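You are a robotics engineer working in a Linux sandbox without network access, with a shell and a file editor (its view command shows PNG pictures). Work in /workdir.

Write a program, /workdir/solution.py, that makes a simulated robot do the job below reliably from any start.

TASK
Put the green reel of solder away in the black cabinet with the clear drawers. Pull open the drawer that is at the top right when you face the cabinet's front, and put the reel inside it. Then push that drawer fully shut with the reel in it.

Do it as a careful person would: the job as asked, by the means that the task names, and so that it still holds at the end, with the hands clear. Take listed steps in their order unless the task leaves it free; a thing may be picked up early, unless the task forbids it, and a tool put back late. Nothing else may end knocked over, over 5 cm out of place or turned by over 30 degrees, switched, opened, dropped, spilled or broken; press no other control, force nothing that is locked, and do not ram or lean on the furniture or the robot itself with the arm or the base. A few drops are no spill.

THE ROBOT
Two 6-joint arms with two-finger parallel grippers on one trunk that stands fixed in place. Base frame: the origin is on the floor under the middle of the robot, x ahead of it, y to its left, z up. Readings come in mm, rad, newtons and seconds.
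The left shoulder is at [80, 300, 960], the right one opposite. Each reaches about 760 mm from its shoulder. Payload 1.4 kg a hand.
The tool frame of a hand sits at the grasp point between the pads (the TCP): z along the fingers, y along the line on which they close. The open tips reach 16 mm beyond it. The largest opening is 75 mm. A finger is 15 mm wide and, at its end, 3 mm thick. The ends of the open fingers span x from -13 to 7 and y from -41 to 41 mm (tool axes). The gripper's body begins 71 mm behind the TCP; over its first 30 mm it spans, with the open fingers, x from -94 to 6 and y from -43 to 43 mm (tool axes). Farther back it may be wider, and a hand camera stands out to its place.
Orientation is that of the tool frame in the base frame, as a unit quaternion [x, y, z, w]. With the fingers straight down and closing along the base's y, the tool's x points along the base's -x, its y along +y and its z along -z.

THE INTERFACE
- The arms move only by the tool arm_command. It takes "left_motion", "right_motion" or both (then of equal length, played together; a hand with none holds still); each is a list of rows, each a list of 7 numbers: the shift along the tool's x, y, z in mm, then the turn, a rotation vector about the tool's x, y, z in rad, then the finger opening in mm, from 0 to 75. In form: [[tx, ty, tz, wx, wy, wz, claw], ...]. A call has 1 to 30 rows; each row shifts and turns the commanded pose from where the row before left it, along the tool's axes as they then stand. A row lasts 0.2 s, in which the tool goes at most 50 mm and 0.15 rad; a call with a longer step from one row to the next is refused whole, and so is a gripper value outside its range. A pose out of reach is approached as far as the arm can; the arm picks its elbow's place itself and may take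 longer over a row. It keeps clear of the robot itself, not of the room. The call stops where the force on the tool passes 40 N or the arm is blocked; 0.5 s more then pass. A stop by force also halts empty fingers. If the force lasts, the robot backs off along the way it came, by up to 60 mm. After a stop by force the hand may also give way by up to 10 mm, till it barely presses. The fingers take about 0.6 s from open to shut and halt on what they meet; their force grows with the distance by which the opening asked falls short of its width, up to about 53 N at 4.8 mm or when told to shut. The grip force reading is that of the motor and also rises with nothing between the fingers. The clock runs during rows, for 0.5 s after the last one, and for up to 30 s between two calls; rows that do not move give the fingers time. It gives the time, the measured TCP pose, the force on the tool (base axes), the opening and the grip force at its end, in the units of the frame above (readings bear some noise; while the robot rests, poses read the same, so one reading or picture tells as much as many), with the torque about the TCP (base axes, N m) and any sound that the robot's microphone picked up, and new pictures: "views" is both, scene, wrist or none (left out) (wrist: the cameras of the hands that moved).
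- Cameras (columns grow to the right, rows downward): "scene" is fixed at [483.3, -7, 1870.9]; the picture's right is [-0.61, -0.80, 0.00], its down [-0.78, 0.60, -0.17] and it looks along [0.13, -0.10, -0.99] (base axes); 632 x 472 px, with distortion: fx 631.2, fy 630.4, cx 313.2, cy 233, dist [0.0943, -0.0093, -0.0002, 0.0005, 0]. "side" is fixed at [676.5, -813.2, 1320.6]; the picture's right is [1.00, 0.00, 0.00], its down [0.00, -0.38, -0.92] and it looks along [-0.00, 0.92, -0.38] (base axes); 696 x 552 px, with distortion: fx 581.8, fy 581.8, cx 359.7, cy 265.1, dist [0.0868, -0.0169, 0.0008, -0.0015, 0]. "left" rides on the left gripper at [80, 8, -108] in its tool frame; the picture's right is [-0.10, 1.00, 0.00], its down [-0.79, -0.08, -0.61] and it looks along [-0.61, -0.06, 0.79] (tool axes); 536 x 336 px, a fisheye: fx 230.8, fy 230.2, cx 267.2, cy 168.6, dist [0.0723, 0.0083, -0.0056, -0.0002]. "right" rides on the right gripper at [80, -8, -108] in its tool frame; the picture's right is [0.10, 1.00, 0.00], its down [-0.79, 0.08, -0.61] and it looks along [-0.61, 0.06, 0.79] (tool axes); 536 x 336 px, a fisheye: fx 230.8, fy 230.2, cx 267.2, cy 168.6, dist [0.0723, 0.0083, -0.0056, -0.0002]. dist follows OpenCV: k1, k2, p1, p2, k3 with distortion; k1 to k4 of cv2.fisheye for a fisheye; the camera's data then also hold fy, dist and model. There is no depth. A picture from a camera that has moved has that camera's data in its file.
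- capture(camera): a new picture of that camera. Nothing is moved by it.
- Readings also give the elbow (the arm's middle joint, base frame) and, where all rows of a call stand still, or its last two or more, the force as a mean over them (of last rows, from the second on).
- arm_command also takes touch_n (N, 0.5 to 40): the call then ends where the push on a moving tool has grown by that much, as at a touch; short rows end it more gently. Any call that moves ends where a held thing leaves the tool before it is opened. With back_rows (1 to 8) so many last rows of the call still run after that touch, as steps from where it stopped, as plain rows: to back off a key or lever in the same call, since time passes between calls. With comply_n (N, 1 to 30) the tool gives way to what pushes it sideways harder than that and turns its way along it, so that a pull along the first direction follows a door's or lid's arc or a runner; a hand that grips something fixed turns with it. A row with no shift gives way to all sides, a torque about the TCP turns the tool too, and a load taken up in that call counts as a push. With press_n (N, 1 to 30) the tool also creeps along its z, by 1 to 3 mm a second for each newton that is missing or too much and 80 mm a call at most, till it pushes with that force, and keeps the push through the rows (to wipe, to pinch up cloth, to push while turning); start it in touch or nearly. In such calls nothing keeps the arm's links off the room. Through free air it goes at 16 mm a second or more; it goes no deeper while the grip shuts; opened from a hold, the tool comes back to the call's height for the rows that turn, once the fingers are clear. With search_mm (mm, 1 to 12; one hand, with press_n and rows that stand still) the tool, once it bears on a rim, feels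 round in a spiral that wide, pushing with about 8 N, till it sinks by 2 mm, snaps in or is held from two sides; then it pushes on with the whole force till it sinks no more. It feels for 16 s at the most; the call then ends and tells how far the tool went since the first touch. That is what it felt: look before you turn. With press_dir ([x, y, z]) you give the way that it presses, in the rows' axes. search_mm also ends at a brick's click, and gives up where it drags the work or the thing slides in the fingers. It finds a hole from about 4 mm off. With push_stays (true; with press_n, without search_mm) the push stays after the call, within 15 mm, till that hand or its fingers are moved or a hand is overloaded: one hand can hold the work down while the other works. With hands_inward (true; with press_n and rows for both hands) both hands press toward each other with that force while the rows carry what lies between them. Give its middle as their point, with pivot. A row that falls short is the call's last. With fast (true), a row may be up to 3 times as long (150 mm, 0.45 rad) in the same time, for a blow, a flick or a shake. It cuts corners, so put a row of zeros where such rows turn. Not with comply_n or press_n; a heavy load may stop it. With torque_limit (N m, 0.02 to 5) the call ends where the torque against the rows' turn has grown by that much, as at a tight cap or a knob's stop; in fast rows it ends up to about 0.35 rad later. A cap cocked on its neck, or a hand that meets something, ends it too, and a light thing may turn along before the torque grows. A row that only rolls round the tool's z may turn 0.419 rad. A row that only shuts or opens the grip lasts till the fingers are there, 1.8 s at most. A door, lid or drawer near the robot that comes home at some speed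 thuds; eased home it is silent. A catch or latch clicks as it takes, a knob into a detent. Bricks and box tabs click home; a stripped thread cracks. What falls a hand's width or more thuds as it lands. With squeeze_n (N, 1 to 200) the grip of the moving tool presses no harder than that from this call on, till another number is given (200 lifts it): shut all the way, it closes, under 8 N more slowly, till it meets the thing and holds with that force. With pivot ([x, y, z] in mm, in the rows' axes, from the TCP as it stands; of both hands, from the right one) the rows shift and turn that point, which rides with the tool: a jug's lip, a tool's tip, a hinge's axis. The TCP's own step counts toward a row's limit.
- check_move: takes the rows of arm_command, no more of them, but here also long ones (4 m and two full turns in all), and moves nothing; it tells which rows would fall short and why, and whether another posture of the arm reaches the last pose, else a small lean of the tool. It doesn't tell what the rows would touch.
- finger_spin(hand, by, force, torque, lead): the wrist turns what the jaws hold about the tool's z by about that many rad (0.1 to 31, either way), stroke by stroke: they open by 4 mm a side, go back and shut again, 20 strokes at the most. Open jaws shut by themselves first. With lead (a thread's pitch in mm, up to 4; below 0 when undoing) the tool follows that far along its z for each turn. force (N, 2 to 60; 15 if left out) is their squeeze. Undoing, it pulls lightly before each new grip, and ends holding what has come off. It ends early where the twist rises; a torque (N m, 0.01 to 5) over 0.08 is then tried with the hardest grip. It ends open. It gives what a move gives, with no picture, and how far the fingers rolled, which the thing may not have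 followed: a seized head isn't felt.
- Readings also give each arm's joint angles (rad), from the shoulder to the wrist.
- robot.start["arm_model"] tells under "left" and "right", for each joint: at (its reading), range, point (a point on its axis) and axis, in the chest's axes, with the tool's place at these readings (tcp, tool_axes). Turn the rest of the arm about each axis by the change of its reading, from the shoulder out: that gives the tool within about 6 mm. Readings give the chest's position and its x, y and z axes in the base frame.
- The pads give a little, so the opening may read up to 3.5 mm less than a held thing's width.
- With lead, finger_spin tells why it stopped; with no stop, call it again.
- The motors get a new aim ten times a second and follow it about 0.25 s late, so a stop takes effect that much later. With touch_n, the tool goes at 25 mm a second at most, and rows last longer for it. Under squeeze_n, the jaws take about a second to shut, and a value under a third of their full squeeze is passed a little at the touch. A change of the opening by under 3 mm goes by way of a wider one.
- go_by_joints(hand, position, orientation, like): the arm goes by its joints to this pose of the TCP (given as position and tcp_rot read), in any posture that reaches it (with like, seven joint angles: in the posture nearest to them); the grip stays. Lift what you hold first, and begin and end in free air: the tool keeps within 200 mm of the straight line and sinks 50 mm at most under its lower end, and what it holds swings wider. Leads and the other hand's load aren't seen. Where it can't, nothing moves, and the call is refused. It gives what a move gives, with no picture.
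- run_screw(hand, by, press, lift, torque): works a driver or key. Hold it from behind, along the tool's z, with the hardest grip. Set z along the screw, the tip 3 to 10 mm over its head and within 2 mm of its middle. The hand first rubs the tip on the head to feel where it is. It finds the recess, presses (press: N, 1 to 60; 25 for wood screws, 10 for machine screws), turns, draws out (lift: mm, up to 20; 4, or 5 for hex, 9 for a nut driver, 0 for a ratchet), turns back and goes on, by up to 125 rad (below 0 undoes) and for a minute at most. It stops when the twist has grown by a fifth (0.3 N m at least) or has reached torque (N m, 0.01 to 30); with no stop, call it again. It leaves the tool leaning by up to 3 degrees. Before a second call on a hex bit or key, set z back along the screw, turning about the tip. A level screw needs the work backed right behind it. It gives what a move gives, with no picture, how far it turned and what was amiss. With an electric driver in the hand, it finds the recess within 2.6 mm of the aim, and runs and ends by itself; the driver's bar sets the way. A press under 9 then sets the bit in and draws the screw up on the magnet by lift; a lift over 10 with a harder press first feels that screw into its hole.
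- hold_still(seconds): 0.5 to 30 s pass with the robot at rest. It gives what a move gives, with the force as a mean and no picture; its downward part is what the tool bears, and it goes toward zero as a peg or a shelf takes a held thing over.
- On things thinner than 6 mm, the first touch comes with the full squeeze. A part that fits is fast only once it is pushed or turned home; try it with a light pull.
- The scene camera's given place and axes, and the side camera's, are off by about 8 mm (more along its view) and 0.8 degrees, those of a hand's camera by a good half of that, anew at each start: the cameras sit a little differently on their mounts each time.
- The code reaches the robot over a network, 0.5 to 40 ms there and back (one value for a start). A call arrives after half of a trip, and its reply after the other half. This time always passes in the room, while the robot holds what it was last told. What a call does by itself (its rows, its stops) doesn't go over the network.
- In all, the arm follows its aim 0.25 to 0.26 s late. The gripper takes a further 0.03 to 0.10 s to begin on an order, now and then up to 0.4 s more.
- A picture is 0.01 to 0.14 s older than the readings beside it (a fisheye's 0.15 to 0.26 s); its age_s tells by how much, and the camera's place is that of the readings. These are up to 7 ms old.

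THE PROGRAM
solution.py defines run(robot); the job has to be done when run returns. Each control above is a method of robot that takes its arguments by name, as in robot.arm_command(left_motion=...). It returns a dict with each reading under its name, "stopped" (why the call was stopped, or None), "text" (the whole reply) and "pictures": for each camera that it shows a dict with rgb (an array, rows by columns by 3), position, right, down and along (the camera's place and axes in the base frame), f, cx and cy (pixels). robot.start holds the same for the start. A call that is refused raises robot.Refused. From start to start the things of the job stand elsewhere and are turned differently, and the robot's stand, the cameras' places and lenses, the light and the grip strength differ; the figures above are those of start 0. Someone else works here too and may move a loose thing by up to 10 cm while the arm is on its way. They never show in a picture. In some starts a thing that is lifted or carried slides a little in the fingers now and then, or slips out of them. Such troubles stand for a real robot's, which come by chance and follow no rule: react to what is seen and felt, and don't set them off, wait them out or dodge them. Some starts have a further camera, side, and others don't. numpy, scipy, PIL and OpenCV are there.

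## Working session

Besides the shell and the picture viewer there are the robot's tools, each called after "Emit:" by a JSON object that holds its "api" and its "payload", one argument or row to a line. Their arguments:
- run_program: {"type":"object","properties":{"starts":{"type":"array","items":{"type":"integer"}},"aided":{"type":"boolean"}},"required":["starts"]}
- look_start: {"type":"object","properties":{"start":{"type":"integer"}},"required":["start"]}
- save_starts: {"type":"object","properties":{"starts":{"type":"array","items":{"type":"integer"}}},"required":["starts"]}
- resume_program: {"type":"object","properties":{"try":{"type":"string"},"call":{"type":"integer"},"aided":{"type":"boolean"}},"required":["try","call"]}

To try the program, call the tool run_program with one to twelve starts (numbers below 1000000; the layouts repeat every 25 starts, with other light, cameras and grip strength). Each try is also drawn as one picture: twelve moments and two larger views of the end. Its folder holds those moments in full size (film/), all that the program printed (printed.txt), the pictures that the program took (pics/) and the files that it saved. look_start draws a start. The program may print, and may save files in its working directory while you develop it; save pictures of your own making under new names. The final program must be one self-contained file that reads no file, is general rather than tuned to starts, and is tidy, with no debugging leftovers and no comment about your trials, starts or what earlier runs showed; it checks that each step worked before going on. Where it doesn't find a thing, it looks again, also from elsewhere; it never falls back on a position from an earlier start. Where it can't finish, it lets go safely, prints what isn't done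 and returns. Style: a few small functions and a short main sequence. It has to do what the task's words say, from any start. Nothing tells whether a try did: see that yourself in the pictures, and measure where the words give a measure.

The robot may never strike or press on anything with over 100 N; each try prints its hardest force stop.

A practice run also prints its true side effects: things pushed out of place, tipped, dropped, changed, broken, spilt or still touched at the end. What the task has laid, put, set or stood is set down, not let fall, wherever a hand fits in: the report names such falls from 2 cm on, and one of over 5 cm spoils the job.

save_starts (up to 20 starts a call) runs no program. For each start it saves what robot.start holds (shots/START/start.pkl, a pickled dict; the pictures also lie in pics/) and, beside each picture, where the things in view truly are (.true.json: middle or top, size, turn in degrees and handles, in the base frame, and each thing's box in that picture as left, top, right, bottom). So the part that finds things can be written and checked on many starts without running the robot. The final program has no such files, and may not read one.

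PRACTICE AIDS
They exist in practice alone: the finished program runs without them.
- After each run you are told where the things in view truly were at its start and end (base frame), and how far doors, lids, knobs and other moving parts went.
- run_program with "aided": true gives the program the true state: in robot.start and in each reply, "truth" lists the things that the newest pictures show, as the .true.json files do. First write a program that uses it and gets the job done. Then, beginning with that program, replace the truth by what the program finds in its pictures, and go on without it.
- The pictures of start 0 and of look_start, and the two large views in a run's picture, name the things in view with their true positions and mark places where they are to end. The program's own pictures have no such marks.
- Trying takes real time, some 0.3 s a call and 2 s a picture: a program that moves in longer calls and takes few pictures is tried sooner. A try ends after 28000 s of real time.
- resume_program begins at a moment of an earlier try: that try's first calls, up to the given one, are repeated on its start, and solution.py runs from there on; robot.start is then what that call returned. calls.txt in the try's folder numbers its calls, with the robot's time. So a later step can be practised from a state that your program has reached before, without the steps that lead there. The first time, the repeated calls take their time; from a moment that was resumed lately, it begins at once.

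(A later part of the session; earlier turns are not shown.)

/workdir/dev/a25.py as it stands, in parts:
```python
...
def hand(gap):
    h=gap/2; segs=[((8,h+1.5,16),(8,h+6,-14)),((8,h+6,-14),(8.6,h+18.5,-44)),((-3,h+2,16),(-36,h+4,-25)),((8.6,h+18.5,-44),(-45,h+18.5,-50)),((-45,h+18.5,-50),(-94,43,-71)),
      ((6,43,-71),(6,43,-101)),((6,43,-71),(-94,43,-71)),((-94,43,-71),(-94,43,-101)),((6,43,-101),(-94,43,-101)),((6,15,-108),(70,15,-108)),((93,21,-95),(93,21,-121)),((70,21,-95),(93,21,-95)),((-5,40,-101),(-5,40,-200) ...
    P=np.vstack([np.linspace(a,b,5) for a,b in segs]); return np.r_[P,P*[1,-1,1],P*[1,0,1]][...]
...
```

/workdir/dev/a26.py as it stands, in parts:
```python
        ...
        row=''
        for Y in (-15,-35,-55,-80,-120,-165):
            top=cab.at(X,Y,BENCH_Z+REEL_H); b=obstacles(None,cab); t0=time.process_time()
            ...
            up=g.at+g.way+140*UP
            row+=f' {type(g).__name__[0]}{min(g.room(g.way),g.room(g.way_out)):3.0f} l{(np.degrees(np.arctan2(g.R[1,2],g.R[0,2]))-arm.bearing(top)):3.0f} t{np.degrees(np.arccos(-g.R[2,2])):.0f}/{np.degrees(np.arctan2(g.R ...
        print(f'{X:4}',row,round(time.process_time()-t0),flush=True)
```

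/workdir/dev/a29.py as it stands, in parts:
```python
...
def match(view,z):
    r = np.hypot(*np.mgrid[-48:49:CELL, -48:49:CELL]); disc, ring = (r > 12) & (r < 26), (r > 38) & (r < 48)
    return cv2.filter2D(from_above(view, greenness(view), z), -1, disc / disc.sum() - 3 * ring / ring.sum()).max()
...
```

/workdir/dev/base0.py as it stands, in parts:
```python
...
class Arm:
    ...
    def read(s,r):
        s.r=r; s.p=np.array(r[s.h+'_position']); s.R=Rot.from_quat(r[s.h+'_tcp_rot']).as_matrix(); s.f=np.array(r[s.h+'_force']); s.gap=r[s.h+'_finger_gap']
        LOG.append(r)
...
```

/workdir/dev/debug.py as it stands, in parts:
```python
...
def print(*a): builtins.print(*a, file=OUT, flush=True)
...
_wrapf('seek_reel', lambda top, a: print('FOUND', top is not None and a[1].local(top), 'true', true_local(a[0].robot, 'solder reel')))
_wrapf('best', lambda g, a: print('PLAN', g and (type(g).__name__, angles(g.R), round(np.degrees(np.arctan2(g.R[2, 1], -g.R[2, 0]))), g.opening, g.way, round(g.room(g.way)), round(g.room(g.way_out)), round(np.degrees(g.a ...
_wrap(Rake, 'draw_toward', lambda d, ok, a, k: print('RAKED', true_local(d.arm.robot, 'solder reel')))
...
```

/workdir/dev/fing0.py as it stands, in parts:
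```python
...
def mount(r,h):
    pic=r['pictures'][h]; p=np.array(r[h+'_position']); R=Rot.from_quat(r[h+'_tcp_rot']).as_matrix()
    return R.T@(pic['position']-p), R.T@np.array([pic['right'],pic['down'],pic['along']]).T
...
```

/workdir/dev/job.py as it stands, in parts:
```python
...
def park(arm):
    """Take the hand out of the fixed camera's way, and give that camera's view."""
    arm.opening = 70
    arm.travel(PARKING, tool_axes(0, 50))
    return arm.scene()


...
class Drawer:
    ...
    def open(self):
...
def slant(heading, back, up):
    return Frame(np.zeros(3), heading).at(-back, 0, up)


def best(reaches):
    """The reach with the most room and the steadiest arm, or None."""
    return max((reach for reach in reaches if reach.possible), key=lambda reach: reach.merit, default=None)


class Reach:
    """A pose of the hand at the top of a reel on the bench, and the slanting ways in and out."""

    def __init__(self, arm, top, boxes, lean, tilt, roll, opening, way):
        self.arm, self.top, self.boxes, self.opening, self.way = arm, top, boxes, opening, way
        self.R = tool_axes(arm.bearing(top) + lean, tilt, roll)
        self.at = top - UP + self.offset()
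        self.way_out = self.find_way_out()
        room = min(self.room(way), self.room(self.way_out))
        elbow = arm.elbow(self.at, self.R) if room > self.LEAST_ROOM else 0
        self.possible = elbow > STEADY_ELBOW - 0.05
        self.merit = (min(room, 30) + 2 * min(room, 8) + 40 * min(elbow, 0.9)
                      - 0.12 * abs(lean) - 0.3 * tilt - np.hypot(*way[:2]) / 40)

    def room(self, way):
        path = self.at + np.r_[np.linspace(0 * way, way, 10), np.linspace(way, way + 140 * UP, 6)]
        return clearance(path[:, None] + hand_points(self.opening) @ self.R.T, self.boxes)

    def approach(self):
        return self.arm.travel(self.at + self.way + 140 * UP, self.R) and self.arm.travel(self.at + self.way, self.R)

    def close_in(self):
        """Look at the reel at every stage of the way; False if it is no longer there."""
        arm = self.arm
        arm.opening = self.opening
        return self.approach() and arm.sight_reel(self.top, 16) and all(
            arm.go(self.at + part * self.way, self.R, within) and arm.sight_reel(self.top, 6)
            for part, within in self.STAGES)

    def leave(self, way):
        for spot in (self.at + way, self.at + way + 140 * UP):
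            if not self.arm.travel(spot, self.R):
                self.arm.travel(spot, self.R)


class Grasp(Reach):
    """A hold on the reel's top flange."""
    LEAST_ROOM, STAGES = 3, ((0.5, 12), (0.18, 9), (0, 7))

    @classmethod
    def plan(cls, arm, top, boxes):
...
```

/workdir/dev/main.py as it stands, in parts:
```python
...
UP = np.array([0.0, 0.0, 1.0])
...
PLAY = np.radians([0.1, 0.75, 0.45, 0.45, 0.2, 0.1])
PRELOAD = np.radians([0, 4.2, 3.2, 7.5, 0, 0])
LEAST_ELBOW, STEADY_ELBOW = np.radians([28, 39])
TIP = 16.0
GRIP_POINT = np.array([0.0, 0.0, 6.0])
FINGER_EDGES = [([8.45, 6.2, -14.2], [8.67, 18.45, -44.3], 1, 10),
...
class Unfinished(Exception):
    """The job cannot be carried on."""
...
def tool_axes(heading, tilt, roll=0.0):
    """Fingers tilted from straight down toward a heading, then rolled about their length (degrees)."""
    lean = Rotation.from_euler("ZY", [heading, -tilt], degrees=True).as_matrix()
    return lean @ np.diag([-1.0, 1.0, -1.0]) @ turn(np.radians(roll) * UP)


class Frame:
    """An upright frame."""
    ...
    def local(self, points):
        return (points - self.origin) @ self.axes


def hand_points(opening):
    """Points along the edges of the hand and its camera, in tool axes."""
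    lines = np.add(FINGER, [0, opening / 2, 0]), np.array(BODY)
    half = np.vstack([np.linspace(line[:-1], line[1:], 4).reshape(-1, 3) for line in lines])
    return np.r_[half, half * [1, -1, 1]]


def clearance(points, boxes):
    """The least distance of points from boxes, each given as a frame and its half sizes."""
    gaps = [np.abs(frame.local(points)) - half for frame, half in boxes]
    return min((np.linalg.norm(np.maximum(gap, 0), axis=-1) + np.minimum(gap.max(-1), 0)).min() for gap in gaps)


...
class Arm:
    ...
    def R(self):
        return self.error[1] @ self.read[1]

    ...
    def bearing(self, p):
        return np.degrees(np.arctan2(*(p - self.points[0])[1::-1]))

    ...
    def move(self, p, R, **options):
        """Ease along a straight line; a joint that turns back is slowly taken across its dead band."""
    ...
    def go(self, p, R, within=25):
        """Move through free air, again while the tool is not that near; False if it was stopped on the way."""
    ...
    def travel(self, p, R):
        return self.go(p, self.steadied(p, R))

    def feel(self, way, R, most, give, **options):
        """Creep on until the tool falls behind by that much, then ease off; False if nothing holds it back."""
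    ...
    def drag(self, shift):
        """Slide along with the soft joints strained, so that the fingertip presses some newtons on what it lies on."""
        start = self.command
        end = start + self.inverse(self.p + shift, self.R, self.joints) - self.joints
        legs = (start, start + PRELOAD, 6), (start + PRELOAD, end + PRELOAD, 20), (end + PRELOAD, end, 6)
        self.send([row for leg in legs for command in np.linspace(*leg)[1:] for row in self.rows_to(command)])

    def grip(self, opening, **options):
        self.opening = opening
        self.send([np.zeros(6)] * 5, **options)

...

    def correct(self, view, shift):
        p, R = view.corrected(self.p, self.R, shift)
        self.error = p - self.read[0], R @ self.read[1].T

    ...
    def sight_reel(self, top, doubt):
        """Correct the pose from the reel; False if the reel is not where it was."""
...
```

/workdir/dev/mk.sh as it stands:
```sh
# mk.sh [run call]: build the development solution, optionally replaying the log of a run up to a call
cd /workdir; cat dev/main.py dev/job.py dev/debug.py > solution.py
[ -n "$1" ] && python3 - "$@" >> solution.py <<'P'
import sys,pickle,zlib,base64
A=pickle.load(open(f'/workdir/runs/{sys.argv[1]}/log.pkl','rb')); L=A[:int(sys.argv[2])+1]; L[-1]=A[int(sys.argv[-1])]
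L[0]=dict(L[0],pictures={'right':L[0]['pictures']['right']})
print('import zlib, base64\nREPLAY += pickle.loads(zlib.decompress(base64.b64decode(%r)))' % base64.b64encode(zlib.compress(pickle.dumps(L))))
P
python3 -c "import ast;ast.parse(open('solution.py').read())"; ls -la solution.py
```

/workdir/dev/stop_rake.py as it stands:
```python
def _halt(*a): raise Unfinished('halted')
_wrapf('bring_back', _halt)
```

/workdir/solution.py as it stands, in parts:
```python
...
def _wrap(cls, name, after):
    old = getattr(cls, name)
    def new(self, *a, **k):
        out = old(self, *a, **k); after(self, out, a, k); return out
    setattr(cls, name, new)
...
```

```bash
cd /workdir; R=$(ls runs | tail -1); echo $R; awk '/PLAN.*Rake/{c++} c>=1' runs/$R/out.txt | cut -c1-260 | grep -E -B2 '^(DRAG)|^(PLAN|RAKED)' | grep -v '^--' | head -40
```

```text
035_start13
PLAN ('Rake', array([18.9, 59. ]), -35, 70, array([ -31.8, -136.3,   90. ]), 7, 7, 39)
 t226.2 p [ 738.9 -157.8  809.8] [19. 60.] e24 miss [2.3 2.1 2.5] lag [ 0.  -0.9  3.5 -1.8  0.  -0.1] f [4. 0. 0.] gap 69.8 | -0.0 ([741, -125, 754], 0) 
 t232.7 p [ 721.  -233.5  806.6] [21. 61.] e56 miss [-15.6 -73.6  -0.7] lag [-0.6 -0.2 -0.2  2.   0.8 -0.4] f [13.  2. -3.] gap 69.8 | -0.0 ([728, -187, 754], 0) 
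DRAGGED (array([-20.2, -86.6,   0. ]),)
 t237.1 p [ 710.4 -254.7  933.9] [18. 57.] e47 miss [-6.  -8.2 -4.4] lag [-0.4 -1.3 -0.4  0.1  0.2 -0.2] f [ 0.  0. -2.] gap 69.8 | -0.0 ([727, -189, 754], 0) 
 t242.1 p [ 715.1 -246.  1080. ] [19. 71.] e43 miss [-1.3  0.5  1.7] lag [-0.  -0.4 -0.6  0.1 -0.5  0.4] f [-8. -1. -4.] gap 69.8 | -0.0 ([727, -189, 754], 0) 
RAKED (array([ -60. , -116. , -181.5]), 0)
 t248.3 p [ 429.1 -399.4 1044.3] [-0. 51.] e109 miss [-0.9  0.6 -0.7] lag [-0.2 -0.1 -0.6  1.5 -0.2 -0.1] f [ 3. -0.  1.] gap 69.8 | -0.0 ([727, -189, 754], 0) 
FOUND [ -60.9 -112.2 -167.5] true (array([ -60. , -116. , -181.5]), 0)
PLAN ('Rake', array([ 9.1, 55. ]), -25, 70, array([-116.1,  -78.3,   90. ]), 34, 33, 51)
 t271.3 p [ 717.6 -225.5  803. ] [ 9. 55.] e48 miss [ 0.2 -0.2 -0.2] lag [ 0.2  0.9 -0.5  0.5  0.4 -0.2] f [-8. -2.  1.] gap 69.8 | -0.0 ([727, -189, 754], 0) 
 t277.6 p [ 657.1 -255.6  780.5] [10. 53.] e78 miss [-60.3 -30.3 -22.7] lag [-0.5 -1.4 -0.4  0.3 -0.1 -0.2] f [ 0. -0. -1.] gap 69.8 | -0.0 ([728, -188, 754], 0) 
DRAGGED (array([-53. , -35.7,   0. ]),)
 t282.3 p [ 666.2 -263.4  951.1] [ 9. 57.] e70 miss [ 1.8 -2.4 16.9] lag [-0.5 -1.3 -0.3  0.4 -0.4 -0.4] f [-0.  1. -3.] gap 69.8 | -0.0 ([728, -188, 754], 0) 
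 t286.8 p [ 664.3 -261.  1077.4] [ 9. 58.] e41 miss [-0.1  0.   3.2] lag [ 0.1  1.  -0.4  0.5 -0.3  0.3] f [-6. -1. -2.] gap 69.8 | -0.0 ([728, -188, 754], 0) 
RAKED (array([ -59. , -115. , -181.5]), 0)
 t292.6 p [ 427.9 -399.  1046.3] [-1. 50.] e108 miss [-2.1  1.   1.3] lag [-0.3 -0.4  0.4  0.1 -0.8 -0.2] f [ 3. -1.  2.] gap 69.8 | -0.0 ([728, -188, 754], 0) 
FOUND [ -60.9 -112.2 -167.5] true (array([ -59. , -115. , -181.5]), 0)
PLAN ('Rake', array([ 9.1, 55. ]), -25, 70, array([-116.1,  -78.3,   90. ]), 34, 33, 51)
 t315.6 p [ 717.7 -225.5  803.8] [ 9. 55.] e49 miss [ 0.3 -0.3  0.7] lag [ 0.2  1.  -0.9  0.8  0.4  0.1] f [-8. -2.  2.] gap 69.8 | -0.0 ([728, -188, 754], 0) 
 t322.0 p [ 657.4 -256.3  781.5] [10. 53.] e78 miss [-60.  -31.1 -21.6] lag [-0.3 -1.4 -0.  -0.   0.3 -0.4] f [-2. -0. -3.] gap 69.8 | -0.0 ([728, -188, 754], 0) 
DRAGGED (array([-53. , -35.7,   0. ]),)
 t326.6 p [ 666.1 -264.3  952.5] [ 9. 57.] e70 miss [ 1.7 -3.3 18.4] lag [-0.3 -1.2 -0.1 -0.2  0.2 -0.3] f [ 6.  1. -2.] gap 69.8 | -0.0 ([728, -188, 754], 0) 
 t331.1 p [ 664.  -261.2 1073.9] [ 9. 58.] e43 miss [-0.4 -0.2 -0.2] lag [ 0.2  1.1 -1.1  0.8 -0.2  0.4] f [-14.  -1.  -6.] gap 69.8 | -0.0 ([728, -188, 754], 0) 
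RAKED (array([ -59. , -115. , -181.5]), 0)
 t336.9 p [ 428.9 -397.6 1046.1] [-0. 51.] e109 miss [-1.1  2.4  1.1] lag [-0.3  0.1 -0.5  1.3 -0.2 -0.5] f [ 2. -1.  2.] gap 69.8 | -0.0 ([728, -188, 754], 0) 
FOUND [ -60.9 -112.2 -167.5] true (array([ -59. , -115. , -181.5]), 0)
PLAN ('Rake', array([ 9.1, 55. ]), -25, 70, array([-116.1,  -78.3,   90. ]), 34, 33, 51)
 t359.6 p [ 717.6 -224.8  803.8] [ 9. 55.] e47 miss [0.2 0.5 0.7] lag [ 0.1  0.7 -0.1  0.1  0.2 -0.2] f [-7. -1.  1.] gap 69.8 | -0.0 ([728, -188, 754], 0) 
 t364.2 p [ 671.4 -245.   776.7] [10. 53.] e71 miss [-46.  -19.7 -26.4] lag [0. 0. 0. 0. 0. 0.] f [1. 0. 0.] gap 69.8 | -0.0 ([730, -187, 754], 0) stopped in row 21 (right hand): the force on the tool passed its limit at 40 N (the readings are from after the s
DRAGGED (array([-53. , -35.7,   0. ]),)
 t368.9 p [ 663.3 -259.8  927.6] [ 9. 53.] e68 miss [-1.1  1.2 -6.5] lag [-0.2 -2.1  1.6 -2.1 -0.1 -0. ] f [ 6.  0. -1.] gap 69.8 | -0.0 ([730, -187, 754], 0) 
 t373.5 p [ 664.4 -260.5 1072.6] [ 9. 58.] e42 miss [ 0.   0.5 -1.5] lag [-0.1  1.  -1.3  1.  -0.2  0.2] f [-7.  0. -2.] gap 69.8 | -0.0 ([730, -187, 754], 0) 
RAKED (array([ -57. , -114. , -181.5]), 0)
```

```bash
cd /workdir; cat > dev/a35.py <<'E'
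import glob,pickle,numpy as np,os,re
exec(open('/workdir/dev/main.py').read())
seen=set()
for f in sorted(glob.glob('/workdir/runs/*/out.txt')):
    run=f.split('/')[-2]; st=int(run.split('start')[1])
    P=[(float(m[1]),np.array(eval(m[2]))) for m in (re.match(r' t([\d.]+).*\((\[-?\d+, -?\d+, \d+\]), ',l) for l in open(f)) if m]
    if not P: continue
    lay=st%25; cab=Frame(np.array([787,-173,935.5]),0) if lay in(1,11) else Frame(np.array([717,-113,935.5]),-45) if lay in (3,4,6,7,10,12,16,17,19,22,23) else Frame(np.array([787,-73,935.5]),0)
    mv=[(t,a,b) for (t0,a),(t,b) in zip(P,P[1:]) if a[2]==754 and b[2]==754 and np.linalg.norm(a-b)>35]
    key=(st,tuple(mv[0][2]) if mv else None)
    if key in seen: continue
    seen.add(key)
    if mv: t,a,b=mv[0]; print(run,'ABC'[2 if cab.yaw else int(lay in(1,11))],t,cab.local(a)[:2].round(),cab.local(b)[:2].round(),round(np.linalg.norm(a-b)))
print(len({s for s,k in seen}),'starts', sorted({s for s,k in seen}))
E
python3 dev/a35.py
```

```text
013_start0 A 55.0 [ -98. -124.] [ -47. -150.] 57
014_start11 B 90.6 [-127. -104.] [ -57. -145.] 81
014_start29 C 100.7 [-129. -132.] [-191. -117.] 64
015_start7 C 101.3 [-118. -110.] [-80. -54.] 67
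022_start15 A 171.1 [-132. -124.] [-202. -107.] 72
023_start10 C 103.5 [ -98. -108.] [-71. -53.] 61
024_start13 A 95.6 [-118. -108.] [-46. -52.] 91
024_start18 A 92.0 [-105. -100.] [-49. -53.] 73
024_start24 A 95.7 [-100. -114.] [-80. -34.] 82
25 starts [0, 1, 2, 3, 4, 5, 6, 7, 8, 9, 10, 11, 12, 13, 14, 15, 16, 17, 18, 19, 21, 24, 26, 29, 36]
```

```bash
cd /workdir; sed -i 's/PRELOAD = np.radians(\[0, 4.2, 3.2, 7.5, 0, 0\])/PRELOAD = np.radians([0, 5.5, 4.5, 12, 0, 0])/' dev/main.py; sed -i 's/POSES = .*/POSES = (59, -35, 70), (62, -45, 70), (66, -60, 70)/' dev/job.py; sh dev/mk.sh 028_start13 49 49 && cat dev/stop_rake.py >> solution.py; cat >> solution.py <<'E'
_n = []
def _two(*a):
    _n.append(1)
    if len(_n) == 2: raise Unfinished('halted')
_wrap(Rake, 'draw_toward', _two)
E
for R in 013_start0 014_start11; do echo == $R; grep -E -B3 'gap 5[0-9]' runs/$R/out.txt | grep -E '754\]' | grep -E ' 7[67][0-9]\.' | head -2 | cut -c1-200; done
```

```text
-rw-r--r-- 1 agent agent 3714455 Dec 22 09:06 solution.py
== 013_start0
 t102.3 p [ 746.8 -210.5  767.5] [ 7. 52.] miss [-0.5  0.1 -3.2] lag [-0.   0.3 -0.  -0.2 -0.2  0.4] f [ 4.  1. -0.] gap 69.6 | 124.8 ([748, -213, 754], 0) 
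 t103.0 p [ 744.1 -211.1  766.3] [ 8. 51.] miss [-3.2 -0.5 -4.4] lag [ 0.  -0.5 -0.3 -0.3 -0.3  0.4] f [ 8.  1. -4.] gap 69.6 | 124.8 ([748, -213, 754], 0) 
== 014_start11
 t181.3 p [ 727.8 -341.8  763.4] [-3. 47.] miss [ 1.2 -0.  -3. ] lag [0.4 0.6 0.1 0.1 0.2 0.1] f [0. 0. 2.] gap 69.7 | 124.8 ([730, -318, 754], 0) 
 t183.7 p [ 724.4 -341.7  761. ] [-4. 47.] miss [-2.2  0.1 -5.4] lag [ 0.4 -1.2 -0.   0.9  0.   0.4] f [ 4. -0. -2.] gap 69.7 | 124.8 ([730, -318, 754], 0) 
```

Emit:
{"api": "resume_program", "payload": {
  "try": "028_start13",
  "call": 61,
  "aided": true
}}

```text
start 13: the program ran to its end; ended at 272 s after 21 calls; force stops 0; side effects: none; picture: runs/036_start13/film.png
truly, at the start (base frame, mm): top right small parts cabinet drawer middle [860.0, -73.0, 925.0], slid to 0.0 (shut 0.0, open 125.0); solder reel middle [669.0, -181.0, 754.0], turned 168.0 degrees; top right small parts cabinet drawer inside top [862.0, -73.0, 906.0], turned -90.0 degrees; tester's TEST key middle [474.0, 357.0, 764.0], slid to -0.0 (shut 0.0, open 2.0); cell tester's contact clip middle [465.0, 383.0, 770.0], turned to -0.0 degrees (shut 0.0, open 100.0); cell tester middle [495.0, 380.0, 754.0], turned -96.0 degrees; pencil middle [270.0, 250.0, 744.0], turned -90.0 degrees; steel parts dish middle [520.0, 200.0, 761.0], turned -90.0 degrees; rechargeable cell middle [488.0, 475.0, 742.0], turned -66.0 degrees; rechargeable cell middle [529.0, 448.0, 742.0], turned -116.0 degrees; insulating tape middle [445.0, 90.0, 749.0], turned -90.0 degrees; small circuit board middle [450.0, 520.0, 744.0], turned -83.0 degrees; cross screwdriver middle [660.0, 330.0, 755.0], turned -6.0 degrees; cell charger's contact clip middle [600.0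, 475.0, 770.0], turned to -0.0 degrees (shut 0.0, open 100.0); small circuit board middle [542.0, 518.0, 744.0], turned -89.0 degrees; pliers middle [658.0, 178.0, 748.0], turned -81.0 degrees
truly, at the end (base frame, mm): top right small parts cabinet drawer middle [860.0, -73.0, 925.0], slid to -0.0 (shut 0.0, open 125.0); solder reel middle [723.0, -183.0, 754.0], turned 171.0 degrees; tester's TEST key middle [474.0, 357.0, 764.0], slid to -0.0 (shut 0.0, open 2.0); cell tester's contact clip middle [465.0, 383.0, 770.0], turned to -0.0 degrees (shut 0.0, open 100.0); cell tester middle [495.0, 380.0, 754.0], turned -96.0 degrees; pencil middle [270.0, 250.0, 744.0], turned -90.0 degrees; steel parts dish middle [520.0, 200.0, 761.0], turned -90.0 degrees; rechargeable cell middle [488.0, 475.0, 742.0], turned -66.0 degrees; rechargeable cell middle [529.0, 448.0, 742.0], turned -116.0 degrees; insulating tape middle [445.0, 90.0, 749.0], turned -90.0 degrees; small circuit board middle [450.0, 520.0, 744.0], turned -83.0 degrees; cross screwdriver middle [660.0, 330.0, 755.0], turned -6.0 degrees; cell charger's contact clip middle [600.0, 475.0, 770.0], turned to -0.0 degrees (shut 0.0, open 100.0); small circuit board middle [542.0, 518.0, 744.0], turned -89.0 degrees; pliers middle [658.0, 178.0, 748.0], turned -81.0 degrees; cell charger middle [641.0, 475.0, 757.0], turned -90.0 degrees
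truly, parts that move: top right small parts cabinet drawer slides from 0 (shut) to 125 (open) mm: 0 at the start, 0 to 0 on the way, -0 at the end; tester's TEST key slides from 0 (shut) to 2 (open) mm: -0 at the start, -0 to -0 on the way, -0 at the end; cell tester's contact clip turns from 0 (shut) to 100 (open) degrees: -0 at the start, -0 to -0 on the way, -0 at the end; cell charger's contact clip turns from 0 (shut) to 100 (open) degrees: -0 at the start, -0 to -0 on the way, -0 at the end; middle right small parts cabinet drawer slides from 0 (shut) to 125 (open) mm: 0 at the start, 0 to 0 on the way, 0 at the end; bottom right small parts cabinet drawer slides from 0 (shut) to 125 (open) mm: 0 at the start, 0 to 0 on the way, 0 at the end; middle third small parts cabinet drawer slides from 0 (shut) to 125 (open) mm: 0 at the start, 0 to 0 on the way, 0 at the end
```

```bash
cd /workdir; R=$(ls runs | tail -1); echo $R; awk '/PLAN.*Rake/{c++} c>=1' runs/$R/out.txt | cut -c1-260 | grep -E -B2 '^(DRAG)|^(PLAN|RAKED)' | grep -v '^--' | head -40
```

```text
036_start13
PLAN ('Rake', array([18.9, 59. ]), -35, 70, array([ -31.8, -136.3,   90. ]), 7, 7, 39)
 t224.6 p [ 738.6 -159.5  810.6] [19. 59.] e26 miss [1.9 0.4 3.3] lag [ 0.2  0.   1.8 -0.8  0.2 -0.1] f [ 1. -1.  2.] gap 69.8 | -0.0 ([741, -125, 754], 0) 
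 t231.0 p [ 722.2 -232.7  806.7] [21. 62.] e57 miss [-14.5 -72.8  -0.6] lag [-0.5 -0.5 -0.6  3.9  1.7 -0.8] f [-4.  1.  1.] gap 69.7 | -0.0 ([724, -181, 754], 0) 
DRAGGED (array([-20.2, -86.6,   0. ]),)
 t235.4 p [ 706.5 -256.9  932.2] [17. 56.] e50 miss [-10.  -10.4  -6.1] lag [-0.2 -0.8 -2.3  1.8  0.6 -0.4] f [ 0.  0. -2.] gap 69.8 | -0.0 ([723, -183, 754], 0) 
 t240.2 p [ 716.1 -248.2 1077.5] [18. 69.] e40 miss [-0.4 -1.7 -0.8] lag [ 0.   0.4 -0.3 -0.  -0.8  0.7] f [-5. -0. -2.] gap 69.8 | -0.0 ([723, -183, 754], 0) 
RAKED (array([ -64. , -110. , -181.5]), 0)
 t246.4 p [ 429.9 -399.  1046.6] [ 0. 51.] e109 miss [-0.1  1.   1.6] lag [-0.  -0.3 -0.   1.1  0.2 -0.1] f [ 3. -1.  1.] gap 69.8 | -0.0 ([723, -183, 754], 0) 
FOUND [ -63.9 -109.3 -167.5] true (array([ -64. , -110. , -181.5]), 0)
PLAN ('Rake', array([49.4, 66. ]), -60, 70, array([-139.8,    7.8,   90. ]), 32, 32, 58)
 t261.2 p [ 578.9 -192.5  900.7] [50. 66.] e111 miss [-0.7 -0.  -0.3] lag [ 0.1  0.2  0.2  0.1 -0.  -0.2] f [ 0. -0.  1.] gap 69.8 | -0.0 ([723, -183, 754], 0) 
 t265.8 p [ 580.3 -192.4 1042.2] [49. 66.] e95 miss [0.7 0.1 1.2] lag [ 0.1 -0.9 -0.1  0.1  0.4  0.4] f [ 0.  0. -2.] gap 69.8 | -0.0 ([723, -183, 754], 0) 
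RAKED (array([ -64. , -110. , -181.5]), 0)
```

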